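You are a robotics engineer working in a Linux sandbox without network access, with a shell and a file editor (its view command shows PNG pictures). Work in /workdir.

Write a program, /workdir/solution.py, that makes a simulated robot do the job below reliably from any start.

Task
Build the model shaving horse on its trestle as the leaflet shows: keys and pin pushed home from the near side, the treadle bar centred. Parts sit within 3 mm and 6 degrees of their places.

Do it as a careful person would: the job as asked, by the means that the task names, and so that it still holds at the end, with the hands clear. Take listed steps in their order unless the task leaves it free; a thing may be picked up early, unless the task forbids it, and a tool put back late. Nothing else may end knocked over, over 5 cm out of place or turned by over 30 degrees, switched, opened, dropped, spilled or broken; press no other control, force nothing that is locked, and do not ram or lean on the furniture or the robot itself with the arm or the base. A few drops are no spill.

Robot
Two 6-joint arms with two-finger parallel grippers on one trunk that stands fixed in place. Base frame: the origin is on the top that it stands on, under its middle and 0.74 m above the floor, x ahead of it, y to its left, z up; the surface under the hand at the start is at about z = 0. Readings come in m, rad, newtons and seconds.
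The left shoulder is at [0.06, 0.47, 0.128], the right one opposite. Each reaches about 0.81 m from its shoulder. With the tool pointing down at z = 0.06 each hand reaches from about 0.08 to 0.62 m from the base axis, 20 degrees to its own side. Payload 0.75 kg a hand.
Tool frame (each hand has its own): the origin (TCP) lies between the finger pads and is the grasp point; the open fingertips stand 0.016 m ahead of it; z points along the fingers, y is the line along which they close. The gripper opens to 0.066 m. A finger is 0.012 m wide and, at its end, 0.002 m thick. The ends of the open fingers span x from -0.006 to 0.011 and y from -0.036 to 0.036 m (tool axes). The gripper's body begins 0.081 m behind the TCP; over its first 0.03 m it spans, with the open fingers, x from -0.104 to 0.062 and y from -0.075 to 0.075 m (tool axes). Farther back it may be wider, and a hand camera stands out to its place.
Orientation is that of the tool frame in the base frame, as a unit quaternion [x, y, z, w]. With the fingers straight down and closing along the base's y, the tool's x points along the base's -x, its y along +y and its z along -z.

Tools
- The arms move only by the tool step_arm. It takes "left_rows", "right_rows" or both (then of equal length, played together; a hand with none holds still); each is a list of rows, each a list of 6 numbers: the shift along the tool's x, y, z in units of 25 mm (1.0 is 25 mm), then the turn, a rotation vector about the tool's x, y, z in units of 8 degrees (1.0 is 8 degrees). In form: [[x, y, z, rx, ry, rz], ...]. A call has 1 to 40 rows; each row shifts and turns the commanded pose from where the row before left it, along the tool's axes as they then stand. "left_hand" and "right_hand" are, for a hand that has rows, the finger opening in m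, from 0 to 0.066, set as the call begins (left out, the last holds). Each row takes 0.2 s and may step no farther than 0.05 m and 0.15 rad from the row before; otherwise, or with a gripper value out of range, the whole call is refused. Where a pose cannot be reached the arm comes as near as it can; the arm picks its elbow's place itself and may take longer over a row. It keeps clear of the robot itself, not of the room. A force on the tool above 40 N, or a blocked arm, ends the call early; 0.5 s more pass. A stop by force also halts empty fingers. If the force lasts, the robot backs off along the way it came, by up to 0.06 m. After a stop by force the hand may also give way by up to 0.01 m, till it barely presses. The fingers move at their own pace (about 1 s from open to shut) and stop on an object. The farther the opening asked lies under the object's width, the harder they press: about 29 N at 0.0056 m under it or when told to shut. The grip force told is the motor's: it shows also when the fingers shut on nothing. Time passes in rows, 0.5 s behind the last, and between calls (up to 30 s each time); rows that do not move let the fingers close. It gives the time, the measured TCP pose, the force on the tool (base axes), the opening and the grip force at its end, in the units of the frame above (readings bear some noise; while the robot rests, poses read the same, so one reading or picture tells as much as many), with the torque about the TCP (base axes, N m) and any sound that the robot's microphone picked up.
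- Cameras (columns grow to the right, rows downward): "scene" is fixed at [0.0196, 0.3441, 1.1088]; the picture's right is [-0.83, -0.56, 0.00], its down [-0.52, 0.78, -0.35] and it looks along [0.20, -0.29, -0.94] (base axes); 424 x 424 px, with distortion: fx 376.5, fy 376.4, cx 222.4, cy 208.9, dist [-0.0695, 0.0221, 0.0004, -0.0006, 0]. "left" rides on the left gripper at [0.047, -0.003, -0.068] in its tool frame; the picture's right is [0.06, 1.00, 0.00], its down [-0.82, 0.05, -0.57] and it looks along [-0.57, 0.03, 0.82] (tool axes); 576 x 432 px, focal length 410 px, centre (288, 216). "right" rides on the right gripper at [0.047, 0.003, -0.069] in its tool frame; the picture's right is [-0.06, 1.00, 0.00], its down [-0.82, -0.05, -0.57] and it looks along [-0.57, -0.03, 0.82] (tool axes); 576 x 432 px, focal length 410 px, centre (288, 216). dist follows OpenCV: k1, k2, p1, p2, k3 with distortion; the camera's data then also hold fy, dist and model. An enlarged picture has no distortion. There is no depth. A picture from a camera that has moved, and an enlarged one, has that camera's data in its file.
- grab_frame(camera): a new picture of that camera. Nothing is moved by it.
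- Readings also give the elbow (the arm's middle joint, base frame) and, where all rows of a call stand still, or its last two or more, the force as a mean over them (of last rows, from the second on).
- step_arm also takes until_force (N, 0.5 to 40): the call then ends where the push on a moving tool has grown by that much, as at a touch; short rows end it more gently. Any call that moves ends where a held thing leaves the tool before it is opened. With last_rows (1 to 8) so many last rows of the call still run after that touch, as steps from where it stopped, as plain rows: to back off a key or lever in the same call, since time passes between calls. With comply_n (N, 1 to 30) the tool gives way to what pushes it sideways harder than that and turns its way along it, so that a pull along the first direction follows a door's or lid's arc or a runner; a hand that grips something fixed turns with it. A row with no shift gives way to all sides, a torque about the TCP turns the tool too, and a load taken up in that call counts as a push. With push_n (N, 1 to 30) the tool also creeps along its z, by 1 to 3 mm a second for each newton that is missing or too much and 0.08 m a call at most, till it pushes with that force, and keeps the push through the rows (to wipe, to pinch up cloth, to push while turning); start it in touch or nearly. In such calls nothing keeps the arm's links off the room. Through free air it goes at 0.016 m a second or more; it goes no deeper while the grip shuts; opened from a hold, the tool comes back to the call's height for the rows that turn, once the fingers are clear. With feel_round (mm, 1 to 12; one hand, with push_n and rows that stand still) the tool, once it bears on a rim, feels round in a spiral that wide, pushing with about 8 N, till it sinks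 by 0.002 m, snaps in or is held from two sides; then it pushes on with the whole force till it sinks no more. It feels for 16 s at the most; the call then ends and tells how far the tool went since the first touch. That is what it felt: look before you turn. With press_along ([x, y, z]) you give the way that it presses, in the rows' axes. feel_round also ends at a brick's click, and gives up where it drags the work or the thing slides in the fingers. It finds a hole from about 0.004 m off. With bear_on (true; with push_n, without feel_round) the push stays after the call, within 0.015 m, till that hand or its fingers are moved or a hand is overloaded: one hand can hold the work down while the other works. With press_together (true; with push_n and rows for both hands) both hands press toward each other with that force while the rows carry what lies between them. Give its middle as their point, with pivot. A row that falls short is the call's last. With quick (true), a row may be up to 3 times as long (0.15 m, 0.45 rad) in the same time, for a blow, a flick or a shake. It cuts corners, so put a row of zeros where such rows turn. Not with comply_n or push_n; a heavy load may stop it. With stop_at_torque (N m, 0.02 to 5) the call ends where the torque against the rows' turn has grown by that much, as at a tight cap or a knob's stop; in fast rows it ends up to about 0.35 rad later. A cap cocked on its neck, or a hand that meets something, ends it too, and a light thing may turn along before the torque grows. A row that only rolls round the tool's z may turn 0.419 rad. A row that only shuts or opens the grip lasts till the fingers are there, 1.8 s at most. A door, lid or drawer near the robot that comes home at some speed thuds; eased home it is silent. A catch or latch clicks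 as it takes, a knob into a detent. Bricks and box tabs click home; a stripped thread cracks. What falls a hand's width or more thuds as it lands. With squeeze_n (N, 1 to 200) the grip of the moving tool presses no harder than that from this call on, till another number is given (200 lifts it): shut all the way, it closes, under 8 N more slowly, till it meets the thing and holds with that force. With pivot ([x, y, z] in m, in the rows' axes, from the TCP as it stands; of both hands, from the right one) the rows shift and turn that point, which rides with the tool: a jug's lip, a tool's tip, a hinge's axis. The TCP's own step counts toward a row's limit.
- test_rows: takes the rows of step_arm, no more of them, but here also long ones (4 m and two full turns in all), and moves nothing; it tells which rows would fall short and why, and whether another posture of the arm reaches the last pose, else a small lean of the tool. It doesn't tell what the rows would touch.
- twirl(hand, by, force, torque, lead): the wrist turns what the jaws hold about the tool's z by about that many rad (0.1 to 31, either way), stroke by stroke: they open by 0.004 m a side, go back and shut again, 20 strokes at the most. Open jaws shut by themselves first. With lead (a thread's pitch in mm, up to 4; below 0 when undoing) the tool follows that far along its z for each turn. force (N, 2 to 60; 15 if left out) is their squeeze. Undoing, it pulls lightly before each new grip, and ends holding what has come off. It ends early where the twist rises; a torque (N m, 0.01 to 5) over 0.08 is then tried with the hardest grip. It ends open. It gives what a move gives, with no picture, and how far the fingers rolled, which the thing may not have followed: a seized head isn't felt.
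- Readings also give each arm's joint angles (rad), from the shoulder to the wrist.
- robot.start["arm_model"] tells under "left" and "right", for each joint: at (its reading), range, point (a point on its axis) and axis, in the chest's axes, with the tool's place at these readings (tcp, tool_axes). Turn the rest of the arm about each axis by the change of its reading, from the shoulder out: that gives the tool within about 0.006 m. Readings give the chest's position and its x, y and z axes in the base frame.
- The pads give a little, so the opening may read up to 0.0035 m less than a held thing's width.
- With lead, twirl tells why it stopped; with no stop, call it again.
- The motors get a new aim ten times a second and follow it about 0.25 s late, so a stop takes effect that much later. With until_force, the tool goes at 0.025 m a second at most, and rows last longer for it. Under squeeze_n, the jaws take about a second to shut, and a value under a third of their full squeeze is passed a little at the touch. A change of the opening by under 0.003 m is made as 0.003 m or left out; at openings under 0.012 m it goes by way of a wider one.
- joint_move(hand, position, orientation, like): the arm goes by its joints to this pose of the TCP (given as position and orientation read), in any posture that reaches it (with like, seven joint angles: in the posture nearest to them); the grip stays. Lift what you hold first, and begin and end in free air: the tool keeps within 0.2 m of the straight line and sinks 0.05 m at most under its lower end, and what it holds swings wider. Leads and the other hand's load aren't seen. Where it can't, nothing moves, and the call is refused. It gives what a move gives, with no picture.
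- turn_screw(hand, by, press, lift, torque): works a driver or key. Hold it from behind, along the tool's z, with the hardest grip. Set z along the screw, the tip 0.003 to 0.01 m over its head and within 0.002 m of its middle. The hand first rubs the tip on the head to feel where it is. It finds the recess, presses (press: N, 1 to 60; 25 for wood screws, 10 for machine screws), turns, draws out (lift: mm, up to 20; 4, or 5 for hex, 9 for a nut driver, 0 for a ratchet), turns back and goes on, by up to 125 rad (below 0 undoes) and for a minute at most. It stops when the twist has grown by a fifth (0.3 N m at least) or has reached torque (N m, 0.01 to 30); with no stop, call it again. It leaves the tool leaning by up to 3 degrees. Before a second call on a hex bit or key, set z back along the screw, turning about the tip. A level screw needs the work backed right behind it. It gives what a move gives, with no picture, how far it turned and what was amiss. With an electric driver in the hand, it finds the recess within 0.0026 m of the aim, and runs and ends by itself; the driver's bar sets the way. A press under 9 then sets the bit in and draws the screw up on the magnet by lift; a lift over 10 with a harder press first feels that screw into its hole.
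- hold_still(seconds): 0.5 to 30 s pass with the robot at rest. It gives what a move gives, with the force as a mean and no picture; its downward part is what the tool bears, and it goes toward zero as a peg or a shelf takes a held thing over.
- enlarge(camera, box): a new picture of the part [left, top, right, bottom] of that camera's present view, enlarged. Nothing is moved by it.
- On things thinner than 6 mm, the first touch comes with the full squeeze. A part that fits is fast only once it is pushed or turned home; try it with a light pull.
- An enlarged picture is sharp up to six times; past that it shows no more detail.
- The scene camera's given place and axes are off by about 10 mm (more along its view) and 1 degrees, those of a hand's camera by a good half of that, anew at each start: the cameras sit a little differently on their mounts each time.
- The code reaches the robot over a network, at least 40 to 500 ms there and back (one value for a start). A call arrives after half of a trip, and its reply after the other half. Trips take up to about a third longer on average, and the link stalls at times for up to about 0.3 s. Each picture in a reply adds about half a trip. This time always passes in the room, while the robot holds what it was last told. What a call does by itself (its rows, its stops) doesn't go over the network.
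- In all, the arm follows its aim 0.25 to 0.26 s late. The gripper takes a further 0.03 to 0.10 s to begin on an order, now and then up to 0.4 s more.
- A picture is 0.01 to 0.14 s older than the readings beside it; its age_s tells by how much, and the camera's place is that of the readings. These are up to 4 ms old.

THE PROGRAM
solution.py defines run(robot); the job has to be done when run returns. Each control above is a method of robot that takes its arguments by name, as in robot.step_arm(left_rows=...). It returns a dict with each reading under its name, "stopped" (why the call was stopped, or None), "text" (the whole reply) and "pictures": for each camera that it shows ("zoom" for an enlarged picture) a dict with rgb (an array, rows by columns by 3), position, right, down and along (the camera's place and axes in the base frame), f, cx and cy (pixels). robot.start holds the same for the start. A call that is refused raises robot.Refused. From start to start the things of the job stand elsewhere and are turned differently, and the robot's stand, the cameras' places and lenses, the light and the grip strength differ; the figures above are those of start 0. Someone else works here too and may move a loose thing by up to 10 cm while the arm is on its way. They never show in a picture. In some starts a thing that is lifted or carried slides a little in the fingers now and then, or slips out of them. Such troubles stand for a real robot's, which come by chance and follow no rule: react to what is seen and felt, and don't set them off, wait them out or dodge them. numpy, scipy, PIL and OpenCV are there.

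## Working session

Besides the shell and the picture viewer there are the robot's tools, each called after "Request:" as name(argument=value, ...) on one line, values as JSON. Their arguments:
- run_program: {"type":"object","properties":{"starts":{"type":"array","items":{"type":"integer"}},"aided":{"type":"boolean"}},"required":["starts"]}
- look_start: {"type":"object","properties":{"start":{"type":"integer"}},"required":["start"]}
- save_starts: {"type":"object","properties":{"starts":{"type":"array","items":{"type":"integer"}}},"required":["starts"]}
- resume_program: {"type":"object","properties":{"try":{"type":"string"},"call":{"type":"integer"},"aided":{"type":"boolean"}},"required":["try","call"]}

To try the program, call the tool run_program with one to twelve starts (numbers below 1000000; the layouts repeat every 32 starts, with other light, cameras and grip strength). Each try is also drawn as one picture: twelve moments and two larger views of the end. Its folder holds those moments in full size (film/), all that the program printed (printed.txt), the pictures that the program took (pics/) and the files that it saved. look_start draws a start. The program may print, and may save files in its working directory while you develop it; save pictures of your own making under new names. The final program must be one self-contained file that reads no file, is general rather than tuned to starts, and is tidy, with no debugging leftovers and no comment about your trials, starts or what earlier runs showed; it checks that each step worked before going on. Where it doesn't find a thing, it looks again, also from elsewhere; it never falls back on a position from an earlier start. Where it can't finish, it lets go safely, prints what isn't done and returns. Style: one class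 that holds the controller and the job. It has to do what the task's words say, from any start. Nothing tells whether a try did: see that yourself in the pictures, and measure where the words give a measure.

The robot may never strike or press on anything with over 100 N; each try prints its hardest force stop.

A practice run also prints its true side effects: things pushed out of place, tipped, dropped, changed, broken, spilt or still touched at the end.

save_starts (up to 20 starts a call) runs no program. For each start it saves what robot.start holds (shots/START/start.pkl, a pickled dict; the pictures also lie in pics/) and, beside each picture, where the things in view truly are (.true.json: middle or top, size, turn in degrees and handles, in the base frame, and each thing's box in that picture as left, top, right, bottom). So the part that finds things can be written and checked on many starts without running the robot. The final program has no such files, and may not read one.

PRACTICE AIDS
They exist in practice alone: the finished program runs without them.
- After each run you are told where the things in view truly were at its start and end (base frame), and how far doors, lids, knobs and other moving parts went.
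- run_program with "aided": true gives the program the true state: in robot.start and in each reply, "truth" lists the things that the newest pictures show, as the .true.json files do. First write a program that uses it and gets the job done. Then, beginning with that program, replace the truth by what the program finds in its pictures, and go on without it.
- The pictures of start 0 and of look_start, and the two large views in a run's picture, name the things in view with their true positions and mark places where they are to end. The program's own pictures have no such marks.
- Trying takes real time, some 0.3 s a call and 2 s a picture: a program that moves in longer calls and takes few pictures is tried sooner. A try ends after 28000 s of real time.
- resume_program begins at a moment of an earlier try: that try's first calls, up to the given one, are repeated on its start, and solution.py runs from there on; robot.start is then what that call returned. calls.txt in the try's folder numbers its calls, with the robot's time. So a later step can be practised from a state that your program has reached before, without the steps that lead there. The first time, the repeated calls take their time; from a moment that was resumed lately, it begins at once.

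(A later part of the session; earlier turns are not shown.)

```bash
cd /workdir; cat src/d_arm.py src/f_class.py
```

```text
# ---------------------------------------------------------------- the arms

HANDS = ('left', 'right')
JOINT_SLOTS = [0, 1, 3, 4, 5, 6]
JOINT_LIMITS = np.array([[-1.06, -1.0, 0.42, -2.5, 0.3, -2.9], [1.28, 1.13, 2.4, 2.5, 2.1, 2.9]])
UPPER_ARM, FOREARM, HAND_LENGTH = np.array([0.05955, 0.0, 0.3]), 0.3, 0.19974
WRIST_TO_TOOL = np.array([[0.0, 0, 1], [0, 1, 0], [-1, 0, 0]])
WIDE_OPEN, FINGER_TIP = 0.066, 0.016
NEAR_RIGHT_CORNER = (-0.04, -0.61)
STANDOFF, LIFT = 0.025, 0.045 * Z

# Balls (x, y, z and radius) that cover the upper arm, the forearm and the hand without its fingers.
UPPER_BALLS = MM * np.array([[0, 0, 120, 32], [0, 0, 180, 32], [0, 0, 240, 35], [5, 0, 295, 42], [60, 0, 300, 48]])
FORE_BALLS = MM * np.array([[x, 0, 0, 32] for x in (70, 110, 150)] + [[x, 0, 0, 45] for x in (200, 250, 300)])
HAND_BALLS = MM * np.array([[0, y, -85, 24] for y in range(-60, 61, 20)] + [
    [-8, 0, -115, 36], [50, 0, -82, 15], [32, 0, -85, 8], [-88, -8, -120, 31], [-88, 8, -120, 31],
    [-52, 0, -126, 18], [-5, 0, -155, 40]])


def read_tool(reply, hand):
    return pose(reply[f'{hand}_position'], Rotation.from_quat(reply[f'{hand}_orientation']).as_matrix())


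def link_frames(chain, joints):
    """Poses of the turret, upper arm, forearm, rolled forearm, wrist and tool."""
    angles = np.moveaxis(joints + chain.offsets, -1, 0)
    links = [pose(rotation=spin(Z, chain.side * angles[0])), pose(rotation=spin(Y, angles[1])),
             pose(UPPER_ARM, spin(Y, angles[2] - np.pi / 2)), pose(rotation=spin(X, chain.side * angles[3])),
             pose(X * FOREARM, spin(Y, angles[4])),
             pose(X * HAND_LENGTH, spin(X, chain.side * angles[5]) @ WRIST_TO_TOOL) @ chain.flange]
    return list(itertools.accumulate(links, np.matmul, initial=chain.base))[1:]


def tool_at(chain, joints):
    return link_frames(chain, joints)[-1]


def tool_rates(chain, joints):
    """The tool's twist for a unit turn of each joint, as columns."""
    return twist_between(tool_at(chain, joints), tool_at(chain, joints + 1e-5 * np.eye(6))).T / 1e-5


def joints_for(chain, tool):
    """The joint angles, elbow up and wrist bent down, for tool poses; NaN where they are too far."""
    tool = inverse(chain.base) @ tool @ inverse(chain.flange)
    wrist = tool[..., :3, 3] - tool[..., :3, 2] * HAND_LENGTH
    span, upper = np.linalg.norm(wrist, axis=-1), np.linalg.norm(UPPER_ARM)
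    span = np.where((span > 0.05) & (span < upper + FOREARM), span, np.nan)
    crank = np.arctan2(UPPER_ARM[0], UPPER_ARM[2])
    heading = np.arctan2(wrist[..., 1], wrist[..., 0])
    lean = (np.arctan2(np.hypot(wrist[..., 0], wrist[..., 1]), wrist[..., 2]) - crank
            - np.arccos((span ** 2 + upper ** 2 - FOREARM ** 2) / (2 * span * upper)))
    bend = np.arccos((span ** 2 - upper ** 2 - FOREARM ** 2) / (2 * upper * FOREARM)) + crank
    rest = spin(Y, np.pi / 2 - lean - bend) @ spin(Z, -heading) @ tool[..., :3, :3] @ WRIST_TO_TOOL.T
    roll, twist = np.arctan2(rest[..., 1, 0], -rest[..., 2, 0]), np.arctan2(rest[..., 0, 1], rest[..., 0, 2])
    nod = np.arccos(np.clip(rest[..., 0, 0], -1, 1))
    angles = [chain.side * heading, lean, bend, chain.side * roll, nod, chain.side * twist]
    return np.stack(angles, -1) - chain.offsets


def joint_room(joints):
    """How far postures are from the nearest joint limit; below zero where they cannot be taken."""
    return np.nan_to_num(np.minimum(joints - JOINT_LIMITS[0], JOINT_LIMITS[1] - joints).min(-1), nan=-1.0)


def wrist_radius(joints):
    """How far the wrist stands out from the turret's axis."""
    lean, bend = joints[..., 1], joints[..., 2]
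    return UPPER_ARM[0] * np.cos(lean) + UPPER_ARM[2] * np.sin(lean) + FOREARM * np.sin(lean + bend)


def hand_axes(heading, pitch=0.0, roll=0.0):
    """Tool axes with the camera looking toward a heading and the fingers leaning that way by pitch."""
    return spin(Z, heading) @ spin(X, roll) @ spin(Y, -pitch) @ np.diag([-1.0, 1, -1])


def finger_balls(gap):
    """Balls that cover both fingers at an opening."""
    rows = ((15, 4, 1, 0), (9, 5, 1.8, 0.3), (2, 5.8, 2.8, 0.7), (-7, 7, 4.2, 1), (-18, 8.5, 6, 1.5),
            (-32, 10, 8.5, 2), (-50, 16, 12, 1), (-66, 10, 13, 1))
    return MM * np.array([[across * half, side * (gap / MM / 2 + radius + toe), z, radius]
                          for z, half, radius, toe in rows for across in (-1, 0, 1) for side in (-1, 1)])


def arm_balls(chain, joints, tool_balls):
    """Centres and radii of the balls on an arm: the upper arm's first, the tool's last."""
    frames = link_frames(chain, joints)
    sets = [(frames[1], UPPER_BALLS), (frames[2], FORE_BALLS), (frames[5], tool_balls)]
    return (np.concatenate([place(frame, balls[:, :3]) for frame, balls in sets], -2),
            np.concatenate([balls[:, 3] for _, balls in sets]))


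def box(low, high, frame=np.eye(4)):
    """An obstacle between two corners of a frame."""
    low, high = np.asarray(low, float), np.asarray(high, float)
    return Record(back=inverse(frame @ pose((low + high) / 2)), half=(high - low) / 2)


def box_distances(boxes, points, horizon=0.1):
    """Each point's distance from the nearest box, up to a horizon; below zero inside."""
    flat = points.reshape(-1, 3)
    nearest = np.full(len(flat), horizon)
    for obstacle in boxes if len(flat) else ():
        beyond = np.abs(place(obstacle.back, flat)) - obstacle.half
        farthest = np.maximum(np.maximum(beyond[:, 0], beyond[:, 1]), beyond[:, 2])
        close = np.flatnonzero(farthest < nearest)
        outside = np.linalg.norm(np.maximum(beyond[close], 0), axis=1)
        nearest[close] = np.minimum(nearest[close], np.where(outside > 0, outside, farthest[close]))
    return nearest.reshape(points.shape[:-1])


def ball_distances(points, centres, radii):
    """Each point's distance from the nearest ball."""
    return (cdist(points.reshape(-1, 3), centres) - radii).min(1).reshape(points.shape[:-1])


def free_room(chain, postures, tool_balls, boxes, beside=None, padding=0.0):
    """For each posture, the least distance from an arm to boxes, to itself and to balls beside it.

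    All but the fingers count as thicker by the padding.
    """
    centres, radii = arm_balls(chain, postures, tool_balls)
    distances = box_distances(boxes, centres)
    if beside:
        distances = np.minimum(distances, ball_distances(centres, *beside) - 0.015)
    distances[..., :len(UPPER_BALLS) + len(FORE_BALLS) + len(HAND_BALLS)] -= padding
    own = np.linalg.norm(centres[..., -len(tool_balls):, None, :] - centres[..., None, :3, :], axis=-1).min(-1) - 0.05
    return np.minimum((distances - radii).min(-1), (own - tool_balls[:, 3]).min(-1))


def line_of(start, end, step):
    """Evenly spaced postures after start, up to end."""
    count = int(np.abs(end - start).max() / step) + 1
    return start + (end - start) * (np.arange(1, count + 1) / count)[:, None]


def find_path(start, goal, is_free, random, rounds=400):
    """Corner postures of a free way between two postures, found by growing a tree from each; or None."""
    def free_part(a, b):
        line = line_of(a, b, 0.04)
        return line[:np.argmin(np.r_[is_free(line), False])]

    def joined(a, b):
        return is_free(line_of(a, b, 0.04)).all()

    if joined(start, goal):
        return [goal]
    trees = [[[start]], [[goal]]]
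    weights = np.array([1, 1, 1, 0.4, 0.5, 0.3])
    for attempt in range(rounds):
        spread = 0.25 + attempt / rounds
        aim = start + (goal - start) * random.uniform(-0.1, 1.1, 6) + random.normal([0, -0.25, -0.1, 0, 0, 0], spread)
        aim = np.clip(aim, *JOINT_LIMITS)
        branches = {}
        for k in (attempt % 2, 1 - attempt % 2):
            branch = min(trees[k], key=lambda way: np.abs((way[-1] - aim) * weights).sum())
            grown = free_part(branch[-1], aim)
            if len(grown) < 2:
                break
            branches[k] = branch + [grown[-1]]
            trees[k] += [branch + [grown[len(grown) // 2]], branches[k]]
            aim = grown[-1]
        if len(branches) == 2 and np.allclose(branches[0][-1], branches[1][-1]):
            corners, path = branches[0] + branches[1][-2::-1], [start]
            while len(corners) > 1:
                far = next((k for k in range(len(corners) - 1, 1, -1) if joined(corners[0], corners[k])), 1)
                corners = corners[far:]
                path.append(corners[0])
            return path[1:]
    return None


@functools.cache
def grips_on(name):
    """The tool's poses in a part's frame for all ways to take it, with their widths and costs."""
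    kind = next(each for each in KIT if each.name == name)
    boxes, grips = [box(*ends) for ends in kind.model.bounds], []
    for (point, axis, width, cost), side, angle, back in itertools.product(
            kind.grips, (1, -1), np.arange(0, 360, 15) * DEG, (0, 6, 9.5, 12)):
        along = np.cos(angle) * np.roll(axis, 1) + np.sin(angle) * np.roll(axis, 2)
        tool = pose((point - along * back) * MM, np.c_[np.cross(side * axis, along), side * axis, along])
        balls = np.r_[HAND_BALLS + [0, 0, 0, 8 * MM], finger_balls(width * MM + 2 * MM)]
        if np.all(box_distances(boxes, place(tool, balls[:, :3])) > balls[:, 3]):
            grips.append((tool, width * MM, cost + 0.6 * (back / 12) ** 2))
    return Record(**dict(zip(('tools', 'widths', 'costs'), map(np.array, zip(*grips)))))


def opening_for(width):
    return min(width + 14 * MM, WIDE_OPEN)


# ---------------------------------------------------------------- the controller and the job

class HorseBuilder:
    """Drives both arms, keeps track of where everything is, and builds the model."""

    def __init__(self, robot):
        self.robot = robot
        self.random = np.random.default_rng(0)
        self.arms = [self.new_arm(name, side) for name, side in zip(HANDS, (-1, 1))]
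        self.things = [Record(kind=each, frame=None, state='loose') for each in KIT]
        self.trestle = self.things[0]
        self.built = [self.trestle]
        self.walls = np.array([0.62, 0.555])
        self.unexplored = [box((0.2, -2, 0), (2, 2, 0.2)), box((-1, -0.33, 0), (2, 0.33, 0.2)),
                           box((0.49, -2, 0), (2, 0.2, 0.27))]
        self.take_readings(robot.start, True)

    # ------------------------------------------------------------ moving

    def new_arm(self, name, side):
        drawn = Record(side=side, base=pose((0.06, -side * 0.47, 0.128)), offsets=np.zeros(6), flange=np.eye(4))
        arm = Record(name=name, side=side, drawn=drawn, chain=changed(drawn, flange=at(x=3.3)), fix=np.eye(4),
                     load=None, way=np.ones(6), opening=WIDE_OPEN, sightings=[])
        arm.mount = inverse(read_tool(self.robot.start, name) @ arm.chain.flange) @ make_view(
            self.robot.start['pictures'][name]).frame
        return arm

    def take_readings(self, reply, reset):
        for arm in self.arms:
            tool, joints = read_tool(reply, arm.name), np.array(reply[f'{arm.name}_joint angles'])[JOINT_SLOTS]
            rates, miss = tool_rates(arm.drawn, joints)[:3], tool[:3, 3] - tool_at(arm.drawn, joints)[:3, 3]
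            arm.joints = joints + rates.T @ np.linalg.solve(rates @ rates.T + 0.04 * np.eye(3), miss)
            arm.gap = reply[f'{arm.name}_finger_gap']
            if reset:
                arm.command, arm.aim = tool, arm.joints

    @staticmethod
    def tool(arm):
        """Where an arm's tool truly is, as far as is known."""
        return arm.fix @ tool_at(arm.chain, arm.joints)

    @staticmethod
    def posture(arm, tool):
        return joints_for(arm.chain, inverse(arm.fix) @ tool)

    def other(self, arm):
        return self.arms[arm is self.arms[0]]

    @staticmethod
    def lag(arm, joints):
        """By how much friction and weight leave each joint off its command, the way that it last moved."""
        reach = np.linalg.norm(place(inverse(arm.drawn.base) @ tool_at(arm.drawn, joints), -0.08 * Z)[:2])
        return np.where(arm.way < 0, [0.003, 0.012 + 0.06 * reach, 0.015, 0.003, 0.003, 0.003],
                        [-0.003, 0.002, -0.004, -0.003, -0.003, -0.003])

    def follow(self, arm, postures, opening=None, rest=2, **options):
        """Lead an arm through postures, one to a row, allowing for its joints' friction; gives why it stopped."""
        rows = []
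        for joints in postures:
            change = joints - arm.aim
            arm.way = np.where(np.abs(change) > 1e-4, np.sign(change), arm.way)
            arm.aim = joints
            twist = twist_between(arm.command, tool_at(arm.drawn, joints - self.lag(arm, joints)))
            count = int(max(np.linalg.norm(twist[:3]) / 0.049, np.linalg.norm(twist[3:]) / 0.147)) + 1
            for _ in range(count):
                back = arm.command[:3, :3].T
                rows.append(np.r_[back @ twist[:3] / 0.025, back @ twist[3:] / (8 * DEG)] / count)
                arm.command = nudged(arm.command, twist / count)
        rows += [np.zeros(6)] * rest
        if opening is not None:
            arm.opening = options[f'{arm.name}_hand'] = float(np.clip(opening, 0, WIDE_OPEN))
        for batch in np.array_split(rows, (len(rows) + 39) // 40):
            reply = self.robot.step_arm(**{f'{arm.name}_rows': batch.tolist()}, **options)
            self.take_readings(reply, bool(reply['stopped']))
            if reply['stopped']:
                return reply['stopped']
            if 'out of reach' in reply['text']:
                self.renew_command(arm)
                return 'out of reach'
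        return None

    def set_fingers(self, arm, opening, **options):
        self.follow(arm, [], opening, 7, **options)

    def renew_command(self, arm):
        """Command an arm to where it is, so that its command is known again."""
        arm.aim, arm.command = arm.joints, tool_at(arm.drawn, arm.joints - self.lag(arm, arm.joints))
        try:
            self.take_readings(self.robot.joint_move(
                hand=arm.name, position=arm.command[:3, 3].tolist(),
                orientation=Rotation.from_matrix(arm.command[:3, :3]).as_quat().tolist()), False)
        except self.robot.Refused:
            pass

    def standing(self, without=()):
        """The things whose places are known and that are not in a hand."""
        return [thing for thing in self.things
                if thing.frame is not None and thing.state != 'held' and not any(thing is t for t in without)]

    def obstacles(self, without=()):
        """Boxes for the room, the robot's fixed parts and the things that stand about."""
        front, left = self.walls
        boxes = [box((-2, -2, -1), (2, 2, 0)), box((front, -2, 0), (2, 2, 2)), box((-2, left, 0), (2, 2, 2)),
                 box((-0.02, -0.02, 0), (0.02, 0.02, 1)), box((-0.05, -0.05, 0), (0.05, 0.05, 0.07)),
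                 box((0.35, -2, 0), (2, -0.62, 0.3)), box((-1, -2, 0), (2, -0.6, 0.06)), *self.unexplored]
        boxes += [box((-0.14, -0.09, -0.128), (0.09, 0.09, -0.04), arm.drawn.base) for arm in self.arms]
        return boxes + [box(*ends, thing.frame) for thing in self.standing(without) for ends in thing.kind.model.bounds]

    @staticmethod
    def tool_balls(arm):
        """Balls that cover a hand and what it holds, in the tool's frame."""
        balls = [HAND_BALLS, finger_balls(arm.gap)]
        if arm.load:
            balls.append(np.c_[place(arm.grip, arm.load.kind.balls[:, :3]), arm.load.kind.balls[:, 3]])
        return np.concatenate(balls)

    def balls(self, arm, joints=None):
        return arm_balls(arm.chain, arm.joints if joints is None else joints, self.tool_balls(arm))

    def travel(self, arm, goal, opening=None, step=0.08):
        """Take an arm to a posture through free air; tells whether it got there."""
        boxes, balls, beside = self.obstacles(), self.tool_balls(arm), self.balls(self.other(arm))
        if opening is not None:
            balls = np.r_[balls, finger_balls(opening)]
        ends = np.array([arm.joints, goal])
        rooms = free_room(arm.chain, ends, balls, boxes, beside)

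        def is_free(postures):
            nearness = np.abs(postures[:, None] - ends).max(-1)
            wanted = np.minimum(0.025, (rooms - 0.003 + 0.06 * nearness).min(1))
            return (free_room(arm.chain, postures, balls, boxes, beside) > wanted) & (wrist_radius(postures) > 0.1)

        path = find_path(arm.joints, goal, is_free, self.random)
        if path is None:
            return False
        arm.aim, arm.fix = arm.joints, np.eye(4)
        return not self.follow(arm, np.concatenate([line_of(a, b, step) for a, b in zip([arm.joints] + path, path)]), opening)

    def park(self, arm):
        return self.travel(arm, joints_for(arm.chain, pose((0.33, -arm.side * 0.38, 0.33), hand_axes(arm.side * 20 * DEG, 25 * DEG))))

    # ------------------------------------------------------------ looking

    def look(self, arm, point=None, radius=None):
        """A view from an arm's camera, enlarged to a ball round a point if one is given."""
        camera = self.tool(arm) @ arm.mount
        if point is None:
            picture = self.robot.grab_frame(camera=arm.name)['pictures'][arm.name]
        else:
            whole = Record(frame=camera, **lens_of(self.robot.start['pictures'][arm.name]))
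            pixel, depth = project(whole, point)
            half = np.clip(radius / depth * whole.focal / whole.size[1], 1 / 12, 0.5) * whole.size
            pixel = np.clip(pixel, half, whole.size - half)
            picture = self.robot.enlarge(camera=arm.name, box=[int(v) for v in (*(pixel - half), *(pixel + half))])
            picture = picture['pictures']['zoom']
        return self.placed(changed(make_view(picture), arm=arm, arms=[changed(each) for each in self.arms]))

    def placed(self, view):
        """A view with its camera and both hands where the arms' models put them when it was taken."""
        then = [changed(each, chain=arm.chain) for each, arm in zip(view.arms, self.arms)]
        own, other = then if view.arm is self.arms[0] else then[::-1]
        return changed(view, frame=self.tool(own) @ view.arm.mount, joints=own.joints,
                       blockers=[(fingers(each.gap), self.tool(each)) for each in then],
                       balls=arm_balls(other.chain, other.joints, HAND_BALLS))

    def viewpoints(self, arm, point, grid, beside):
        """Which of the rows of heading, dip, distance and roll let an arm's camera face a point, and their postures."""
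        axes = spin(Z, grid[:, 0]) @ spin(Y, grid[:, 1]) @ spin(X, grid[:, 3])
        cameras = pose(point - axes[:, :, 0] * grid[:, 2:3], axes @ np.c_[Y, Z, X] @ spin(X, -5 * DEG))
        postures = joints_for(arm.chain, cameras @ inverse(arm.mount))
        keep = (joint_room(postures) > 0) & (wrist_radius(postures) > 0.11)
        keep[keep] = free_room(arm.chain, postures[keep], self.tool_balls(arm), self.obstacles(), beside) > 0.025
        return grid[keep], postures[keep]

    def watch(self, arm, point, dip, distance, swing=0.0, roll=0.0):
        """Point an arm's camera at a point, as nearly in the wished way as there is room for."""
        heading = np.arctan2(*(point - arm.drawn.base[:3, 3])[1::-1]) + swing
        offsets = np.array(list(itertools.product(np.arange(-60, 61, 20) * DEG, np.arange(-30, 31, 10) * DEG,
                                                  distance * np.array([0, -0.15, 0.15, 0.35]), np.arange(-150, 181, 30) * DEG)))
        wish = np.array([heading, dip, distance, roll])
        grid, postures = self.viewpoints(arm, point, wish + offsets, self.balls(self.other(arm)))
        costs = np.abs(grid - wish) @ [0.4, 1, 1 / distance, 0.12]
        return any(self.travel(arm, postures[k]) for k in np.argsort(costs)[:3])
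```

```bash
cd /workdir; cat src/g_survey.py src/h_plan.py; cat dev/core.py dev/ex3.py dev/mock.py
```

```text
    # ------------------------------------------------------------ getting to know the arms and the room

    def find_mount(self, arm, views):
        """Measure where a camera sits from the open fingers, which are all that stays put in its pictures."""
        view = changed(views[0], tone=np.mean([each.tone for each in views], 0), frame=arm.mount, blockers=[], balls=None)
        model, loose = fingers(WIDE_OPEN), lens_freedom(view, 5 * MM, 0.6 * DEG)
        tool = best_fit([view], [body(model, np.eye(4), loose)], reach=16, tries=150).frames[0]
        arm.mount = inverse(tool) @ arm.mount

    def sight_trestle(self, view, frame, tries):
        """Measure where a view's camera is with regard to the trestle, which is near a pose; tells how well."""
        loose = lens_freedom(view, 10 * MM, 2.5 * DEG)
        result = best_fit([view], [body(TRESTLE.model, frame, loose)], reach=12, tries=tries)
        seen = inverse(result.frames[0]) @ view.frame
        noise = np.diag([0.7 * MM] * 3 + [0.2 * DEG] * 3) ** 2
        return Record(view=view, camera=seen, hits=result.hits.sum(), share=result.shares[0],
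                      weights=np.linalg.cholesky(np.linalg.inv(result.covariances[0] + noise)).T)

    def calibrate(self, sightings):
        """Fit both arms' small errors, and the trestle's place, to where the cameras were seen to be."""
        spreads = np.repeat([3 * MM, 1.5 * DEG, 1.5 * DEG, 1.5 * DEG, 3 * MM, 2 * DEG], 3)
        start = self.trestle.frame

        def misses(values):
            self.trestle.frame = nudged(start, np.array([*values[:2] * 0.05, 0, 0, 0, values[2] * 0.2]))
            parts = [values]
            for arm, errors in zip(self.arms, values[3:].reshape(2, -1) * spreads):
                arm.chain = changed(arm.drawn, base=nudged(arm.drawn.base, errors[:6]), offsets=errors[6:12],
                                    flange=nudged(at(x=3.3), errors[12:]))
                own = [each for each in sightings if each.view.arm is arm]
                if own:
                    cameras = tool_at(arm.chain, np.array([each.view.joints for each in own])) @ arm.mount
                    twists = twist_between(cameras, self.trestle.frame @ np.array([each.camera for each in own]))
                    parts += [each.weights @ twist for each, twist in zip(own, twists)]
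            return np.concatenate(parts)

        return misses(least_squares(misses, np.zeros(39), loss='soft_l1', f_scale=2, max_nfev=30).x)[39:]

    def find_walls(self, views):
        """Take the walls to stand where the table is last seen."""
        for view in views:
            ground = ground_points(view)
            on_table = ~grown(stuff_shares(view, view.arm.table)['table'] < 0.8, 4)
            ground = ground[grown(on_table, 4) & (np.linalg.norm(ground - view.frame[:3, 3], axis=2) < 0.65)]
            if len(ground) > 1000:
                self.walls = np.maximum(self.walls, np.percentile(ground[:, :2], 99.9, axis=0))

    def solids(self, without=()):
        return [(thing.kind.model, thing.frame) for thing in self.standing(without)]

    def resting_poses(self, kind, point):
        """The ways in which a thing can rest at a point, on the table or on a holder that stands there."""
        height = 0.0
        for holder in self.standing():
            if kind.name in holder.kind.holds and np.all(np.abs(place(inverse(holder.frame), point)[:2])
                                                    < holder.kind.model.corners.max(0)[:2] + 10 * MM):
                height = holder.kind.floor
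        return [shifted(rest, np.r_[point[:2], height]) for rest in kind.rests]

    def clearest(self, thing, views, frame, count):
        """The numbers of the views that show most of a thing at a pose."""
        others = self.solids([thing])
        sizes = [len(visible_edges(view, thing.kind.model, frame, others).local) for view in views]
        return [k for k in np.argsort(sizes)[::-1][:count] if sizes[k] >= 0.4 * max(sizes)]

    def identify(self, thing, views, frame):
        """Fit a thing, and the poses of it that look alike, to some views."""
        model, others = thing.kind.model, self.solids([thing])
        views = [changed(view, freedoms=[lens_freedom(view, 1 * MM, 0.15 * DEG)]) for view in views]
        best = None
        for tilt, tries in ((2 * DEG, 3), (15 * DEG, 10)):
            for alike in thing.kind.alike:
                start = frame @ alike
                loose = resting_freedom(model, start, 3 * MM, 4 * DEG, 1 * MM + 0.5 * tilt * model.radius, tilt)
                result = best_fit(views, [body(model, start, loose)], others, 6, tries)
                if best is None or result.merit > best.merit * (1 + tilt):
                    best = result
            if best.shares[0] > 0.62 or model.radius > 0.07:
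                break
        return best

    def signs(self, views, without=(), walls=None):
        limits = np.array([NEAR_RIGHT_CORNER, self.walls - 2 * MM if walls is None else walls])
        return [evidence(view, self.solids(without), limits) for view in views]

    def find_leaflet(self, views):
        frame = cover_colour(views, self.signs(views, walls=(9, 9)), LEAFLET.model, self.random)
        frame = frame if frame[0, 1] > 0 else frame @ HALF_TURN
        loose = resting_freedom(LEAFLET.model, frame, 6 * MM, 1.5 * DEG)
        self.things[1].frame = best_fit(views, [body(LEAFLET.model, frame, loose)], self.solids(), tries=6).frames[0]

    def learn_arms(self, views, close_views):
        """Calibrate both arms against the trestle, which is known only roughly; tells whether that worked."""
        ways = [self.trestle.frame @ way for way in TRESTLE.alike]
        trials = [[self.sight_trestle(view, frame, 14) for view in close_views] for frame in ways]
        best = np.argmax([sum(each.hits * each.share ** 2 for each in trial) for trial in trials])
        self.trestle.frame, sightings = ways[best], trials[best]
        for tries in (10, 3, 0):
            sightings = [each for each in sightings if each.share > 0.7 and each.hits > 150]
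            while sightings:
                misses = np.linalg.norm(self.calibrate(sightings).reshape(-1, 6), axis=1)
                if misses.max() < 5:
                    break
                del sightings[misses.argmax()]
            if tries:
                sightings = [self.sight_trestle(self.placed(view), self.trestle.frame, tries) for view in views + close_views]
        return all(sum(each.view.arm is arm for each in sightings) >= 4 for arm in self.arms)

    def find(self, thing, views):
        """Search views for a thing whose place is not known; tells whether it was found."""
        kind, guesses = thing.kind, []
        signs = self.signs(views, [thing])
        if kind is LEVER:
            guesses += [(1.0, holder.frame @ at(x, 0, 8)) for holder in self.standing() if holder.kind is BLOCK for x in (-60, 60)]
        for view, sign in zip(views, signs):
            for point in patches_of(view, sign, kind) if view.frame[2, 2] < -0.85 else ():
                guesses += [best_outline(view, sign, kind.model, frame, kind.model.radius)
                            for frame in self.resting_poses(kind, point)]
        best, tried = 0.2, []
        for score, frame in sorted(guesses, key=lambda guess: -guess[0]):
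            if score < 0.1 or len(tried) == 5 or any(gap_between(frame, other)[0] < 5 * MM for other in tried):
                continue
            tried.append(frame)
            chosen = self.clearest(thing, views, frame, 3)
            result = self.identify(thing, [views[k] for k in chosen], frame)
            merit = result.shares[0] * agreement([(views[k], signs[k]) for k in chosen], kind.model, result.frames[0])
            if merit > best:
                best, thing.frame = merit, result.frames[0]
                thing.debug = (score, result.shares[0], merit, len(guesses), len(tried))
        return best > 0.2

    # ------------------------------------------------------------ choosing grips

    @staticmethod
    def passes(tools, lead):
        """The tool's poses at a place, where it holds the part a lead away from there, and drawn back empty."""
        return np.stack([tools, shifted(tools, lead), shifted(tools, lead / 2), tools @ at(z=-55)])

    def ease(self, arm, tools, lead):
        """The postures for using the tool at some poses, and a cost that is endless where they cannot be taken."""
        postures = joints_for(arm.chain, self.passes(tools, lead))
        room = np.minimum(joint_room(postures), 5 * (np.nan_to_num(wrist_radius(postures)) - 0.11)).min(0)
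        smooth = np.abs(postures - postures[0]).max((0, -1)) < 0.9
        costs = 0.04 / (np.abs(room) + 0.03) + 1.2 * (1 + tools[..., 2, 2])
        return postures, np.where((room > 0.02) & smooth, costs, np.inf)

    def grip_costs(self, arm, thing, frames, lead, boxes, which=slice(None)):
        """For each pose of a part and each grip, the cost of taking it or leaving it there."""
        grips = grips_on(thing.kind.name)
        postures, costs = self.ease(arm, frames[:, None] @ grips.tools[which], lead)
        for width in np.unique(grips.widths[which]):
            balls = np.r_[HAND_BALLS, finger_balls(opening_for(width))]
            for stage in range(len(postures)):
                chosen = np.isfinite(costs) & (grips.widths[which] == width)
                room = free_room(arm.chain, postures[stage][chosen], balls, boxes, padding=8 * MM)
                costs[chosen] += np.where(room > 0.8 * MM, 1 * MM / (np.abs(room) + 0.5 * MM), np.inf)
        return costs

    def goals(self, step):
        """The poses in which a step's part is in its place, and for each the way by which it gets there."""
        base = self.built[step.on].frame
        ways = (1, -1) if step.kind is BAR else (1,)
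        return [(base @ step.seat @ step.kind.same, side * base[:3, :3] @ step.way) for side in ways]

    def finishing_grips(self, thing, step):
        """For each arm and grip, the cost of bringing a part to its place, and the best goal and way for it."""
        boxes, table = self.obstacles([thing]), []
        for arm in self.arms:
            options = [(goal, way, costs) for goals, way in self.goals(step) for goal, costs in zip(
                goals, self.grip_costs(arm, thing, goals, -way * (step.gates[0] + STANDOFF), boxes))]
            costs = np.array([option[2] for option in options])
            table.append(Record(costs=costs.min(0) + grips_on(thing.kind.name).costs,
                                ends=[options[k][:2] for k in costs.argmin(0)]))
        return table

    def free_spots(self, thing):
        """Poses in which a part could be laid down on the table with room all round."""
        grid = np.mgrid[0.08:0.56:0.02, -0.46:0.47:0.04, 0.012:0.013].reshape(3, -1).T
        room = box_distances(self.obstacles([thing])[1:], grid, 0.3)
        frames = []
        for rest in thing.kind.rests:
            extent = np.linalg.norm(place(rest, thing.kind.model.corners)[:, :2], axis=1).max()
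            frames += [flat_pose(x, y, yaw * DEG) @ rest for x, y, _ in grid[room > extent + 12 * MM] for yaw in range(0, 360, 20)]
        return np.array(frames)

    def best_spots(self, thing, legs):
        """The spot to lay a part down at that is cheapest for all the legs, each an arm and its grips' costs.

        Gives the cost, the pose and each leg's grip.
        """
        spots, boxes, grips = self.free_spots(thing), self.obstacles([thing]), grips_on(thing.kind.name)
        choices = [np.argsort(costs)[:min(40, np.isfinite(costs).sum())] for _, costs in legs]
        if not all(len(which) for which in choices):
            return np.inf, None, None
        spots, rough = spots[self.random.permutation(len(spots))[:4000]], 0.0
        for (arm, costs), which in zip(legs, choices):
            tools = spots[:, None] @ grips.tools[which]
            each = np.full(tools.shape[:2], np.inf)
            level = (np.abs(tools[..., 2, 1]) < 0.2) & (tools[..., 2, 2] < -0.3) & (joint_room(joints_for(arm.chain, tools)) > 0)
            each[level] = self.ease(arm, tools[level], LIFT)[1]
            rough = rough + (each + costs[which]).min(1)
            spots, rough = spots[np.isfinite(rough)], rough[np.isfinite(rough)]
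        if not len(spots):
            return np.inf, None, None
        spots = spots[np.argsort(rough + self.random.uniform(0, 0.6, len(rough)))[:60]]
        tables = [self.grip_costs(arm, thing, spots, LIFT, boxes, which) + costs[which] for (arm, costs), which in zip(legs, choices)]
        totals = sum(table.min(1) for table in tables)
        best = totals.argmin()
        return totals[best], spots[best], [which[table[best].argmin()] for which, table in zip(choices, tables)]

    def plan(self, thing, finishing):
        """The arm and grip to take a part with, and the spot to lay it down at if it must be taken anew."""
        boxes, grips = self.obstacles([thing]), grips_on(thing.kind.name)
        taking = [self.grip_costs(arm, thing, thing.frame[None], LIFT, boxes)[0] for arm in self.arms]
        direct = np.array([costs + table.costs for costs, table in zip(taking, finishing)])
        side, grip = np.unravel_index(direct.argmin(), direct.shape)
        best = Record(cost=direct.min(), arm=self.arms[side], grip=grip, spot=None)
        if best.cost > 6:
            for (arm, costs), (second, table) in itertools.product(zip(self.arms, taking), zip(self.arms, finishing)):
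                cost, spot, chosen = self.best_spots(thing, [(arm, costs + grips.costs), (second, table.costs)])
                if cost + 1 < best.cost:
                    best = Record(cost=cost + 1, arm=arm, grip=chosen[0], spot=spot)
        return best
import glob,pickle,json,sys,time
_src=''.join(open(f).read() for f in sorted(glob.glob('/workdir/src/*.py')))
exec(compile(_src,'solution_all','exec'))
open('/tmp/solution_all','w').write(_src)
np.set_printoptions(precision=4,suppress=True,linewidth=200)
from PIL import Image
def overlay(view,items,scale=1,pitch=2.5,crop=None):
    im=cv2.resize(view.rgb,None,fx=scale,fy=scale,interpolation=cv2.INTER_CUBIC) if scale!=1 else view.rgb.copy()
    for i,(m,f) in enumerate(items):
        e=visible_edges(view,m,f,[x for j,x in enumerate(items) if j!=i],pitch=pitch)
        for p,w in zip(e.pixels,e.weight):
            q=np.round((p+0.5)*scale-0.5).astype(int)
            im[q[1],q[0]]=(0,255,255) if w==1 else (255,0,255)
            if scale>1: im[q[1]:q[1]+2,q[0]:q[0]+2]=im[q[1],q[0]]
    return im
def mont(ims,cols,path='/tmp/m.png',names=None):
    w=max(i.shape[1] for i in ims); h=max(i.shape[0] for i in ims)
    W=np.zeros((h*((len(ims)+cols-1)//cols),w*cols,3),np.uint8)
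    for k,i in enumerate(ims):
        i=np.ascontiguousarray(i)
        if names: cv2.putText(i,str(names[k]),(3,14),cv2.FONT_HERSHEY_SIMPLEX,0.45,(255,255,0),1)
        W[(k//cols)*h:(k//cols)*h+i.shape[0],(k%cols)*w:(k%cols)*w+i.shape[1]]=i
    Image.fromarray(W).save(path)
def shots(run):
    return {s['name']:s for s in pickle.load(open(glob.glob(f'/workdir/runs/{run}*/shots.pkl')[0],'rb'))}
def plot(series,w=300,h=240,title='',line=False):
    """series: list of (x,y,colour)"""
    im=np.full((h,w,3),255,np.uint8)
    xs=np.concatenate([np.ravel(s[0]) for s in series]); ys=np.concatenate([np.ravel(s[1]) for s in series])
    x0,x1,y0,y1=xs.min(),xs.max()+1e-9,ys.min(),ys.max()+1e-9
    f=lambda x,y:(int(40+(x-x0)/(x1-x0)*(w-50)),int(h-20-(y-y0)/(y1-y0)*(h-40)))
    if y0<0<y1: cv2.line(im,f(x0,0),f(x1,0),(200,200,200))
    if x0<0<x1: cv2.line(im,f(0,y0),f(0,y1),(200,200,200))
    for x,y,c in series:
        P=[f(a,b) for a,b in zip(x,y)]
        for p in P: cv2.circle(im,p,2,c,-1)
        if line:
            for p,q in zip(P,P[1:]): cv2.line(im,p,q,c)
    for t,p in ((f'{y1:.3g}',(0,24)),(f'{y0:.3g}',(0,h-20)),(f'{x0:.3g}',(35,h-5)),(f'{x1:.3g}',(w-45,h-5)),(title,(60,12))): cv2.putText(im,t,p,0,0.38,(0,0,0))
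    return im
from core import *
class Spy:
    """logs every call"""
    def __init__(s,robot):
        s._r=robot; s.start=robot.start; s.Refused=robot.Refused; s.log=open('log.txt','w'); s.calls=[]; s.truth={}; s.note(robot.start); s.t0=time.time()
    def note(s,r):
        s.last=r.get('truth') or []
    def p(s,*a): print(f'[{len(s.calls)} {time.time()-s.t0:.0f}s]',*a,file=s.log); s.log.flush()
    def __getattr__(s,n):
        def f(**k):
            r=getattr(s._r,n)(**k)
            s.calls.append((n,k,{a:b for a,b in r.items() if a not in('pictures','truth')}))
            if r.get('truth'): s.note(r)
            if r.get('stopped'): s.p('STOP',r['stopped'])
            if 'out of reach' in r.get('text','') or 'leant' in r.get('text',''): s.p('SHORT',[l for l in r['text'].split('\n') if 'reach' in l or 'leant' in l])
            return r
        return f
def load_survey(n):
    d=pickle.load(open(glob.glob(f'/workdir/runs/*_start{n}/survey.pkl')[-1],'rb'))
    class R: start=d['start']
    e=HorseBuilder(R); th={}
    views=[]
    for s in d['shots']:
        for a,q,g in zip(e.arms,s['q'],s['gap']): a.joints,a.gap=q,g
        a=e.arms[HANDS.index(s['arm'])]
        R.grab_frame=staticmethod(lambda camera: dict(pictures={camera:dict(d['start']['pictures'][camera],rgb=s['rgb'])}))
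        v=e.look(a); v.tag=s['tag']; v.gap=a.gap; v.qs=s['q']; v.gaps=s['gap']; views.append(v)
        for t in s['truth']:
            if 'size' in t: th[t['name']+str(t['centre'])]=t
    return e,views,list(th.values())
NAMES={'trestle':TRESTLE,'leaflet':LEAFLET,'block':BLOCK,'rest':PIN_REST,'riser':RISER,'bridge':BRIDGE,'lever':LEVER,'head':HEAD,'board':SEAT,'pad':PAD,'key':KEY,'pin':PIN,'bar':BAR}
def truth_solids(T):
    out=[]
    for t in T:
        k=NAMES.get(t['name'].split()[-1])
        if k is None: continue
        R=spin(Z,t['yaw']*DEG)
        if k is KEY: R=R@KEY_SLOPE[:3,:3]
        if k is LEAFLET: R=R
        if k is RISER and t['tilt']>20: R=R@spin(Y,np.pi/2)
        f=pose(np.array(t['centre'])-R@k.model.middle,R)
        out.append((k,f,t))
    return out
def calibrated(n):
    e,V,T=load_survey(n); V=[v for v in V if v.tag!='finger']
    c=pickle.load(open(f'/tmp/cal{n}.pkl','rb'))
    for a,(m,ch) in zip(e.arms,c[0]): a.mount,a.chain=m,ch; a.table=table_colour([v for v in V if v.arm is a])
    e.trestle.frame=c[1]
    return e,[e.placed(v) for v in V],T
def compare(e,T,G):
    S=truth_solids(T); o=[]
    for th in e.things:
        if th.frame is None: o.append(f'**{th.kind.name} MISSING'); continue
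        c=place(inverse(G)@th.frame,th.kind.model.middle)
        cand=[(np.linalg.norm(c-t['centre']),f,t) for k,f,t in S if k is th.kind]
        if not cand: o.append(f'{th.kind.name}?'); continue
        d,f,t=min(cand,key=lambda x:x[0]); ang=min(gap_between(inverse(G)@th.frame@s,f)[1] for s in th.kind.same)/DEG
        dbg=getattr(th,"debug",(0,0,0,0,0))
        if th.kind in (RISER,LEVER,KEY): ang=min(ang,abs(180-ang))
        if d<0.008 and ang<13 and (dbg[2]>0.4 or dbg[2]==0): continue
        o.append(('**' if d>0.006 or ang>8 else '')+f"{th.kind.name[:5]} {d*1000:.0f}/{ang:.0f} s{dbg[0]:.1f} e{dbg[1]:.1f} m{dbg[2]:.1f}")
    return '; '.join(o)
from core import *
class Mock:
    class Refused(Exception): pass
    def __init__(s,n):
        s.start=pickle.load(open(f'/workdir/shots/{n}/start.pkl','rb'))
        th={}
        for c in ('scene','left','right'):
            for t in json.load(open(f'/workdir/shots/{n}/pics/000_{c}.true.json'))['things']: th[t['name']+str(t['centre'])]=t
        s.start['truth']=list(th.values()); s.st={k:v for k,v in s.start.items() if k!='pictures'}
        s.T={h:pose(s.st[h+'_position'],Rotation.from_quat(s.st[h+'_orientation']).as_matrix()) for h in HANDS}; s.n=0; s.rows=0
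    def step_arm(s,**k):
        s.n+=1
        for h in HANDS:
            rows=k.get(h+'_rows',[]); assert len(rows)<=40; s.rows+=len(rows)
            for r in rows:
                r=np.array(r); assert np.linalg.norm(r[:3])*.025<=0.05 and np.linalg.norm(r[3:])*8*DEG<=0.15
                s.T[h]=s.T[h]@pose(r[:3]*.025,turn(r[3:]*8*DEG))
            s.st[h+'_position']=list(s.T[h][:3,3]); s.st[h+'_orientation']=list(Rotation.from_matrix(s.T[h][:3,:3]).as_quat())
            if h+'_hand' in k: s.st[h+'_finger_gap']=k[h+'_hand']
        return dict(s.st,stopped=None,text='')
    def hold_still(s,seconds): return dict(s.st,stopped=None,text='')
    def grab_frame(s,camera): return dict(pictures={camera:s.start['pictures'][camera]})
    def enlarge(s,camera,box): return dict(pictures={'zoom':s.start['pictures'][camera]})
```

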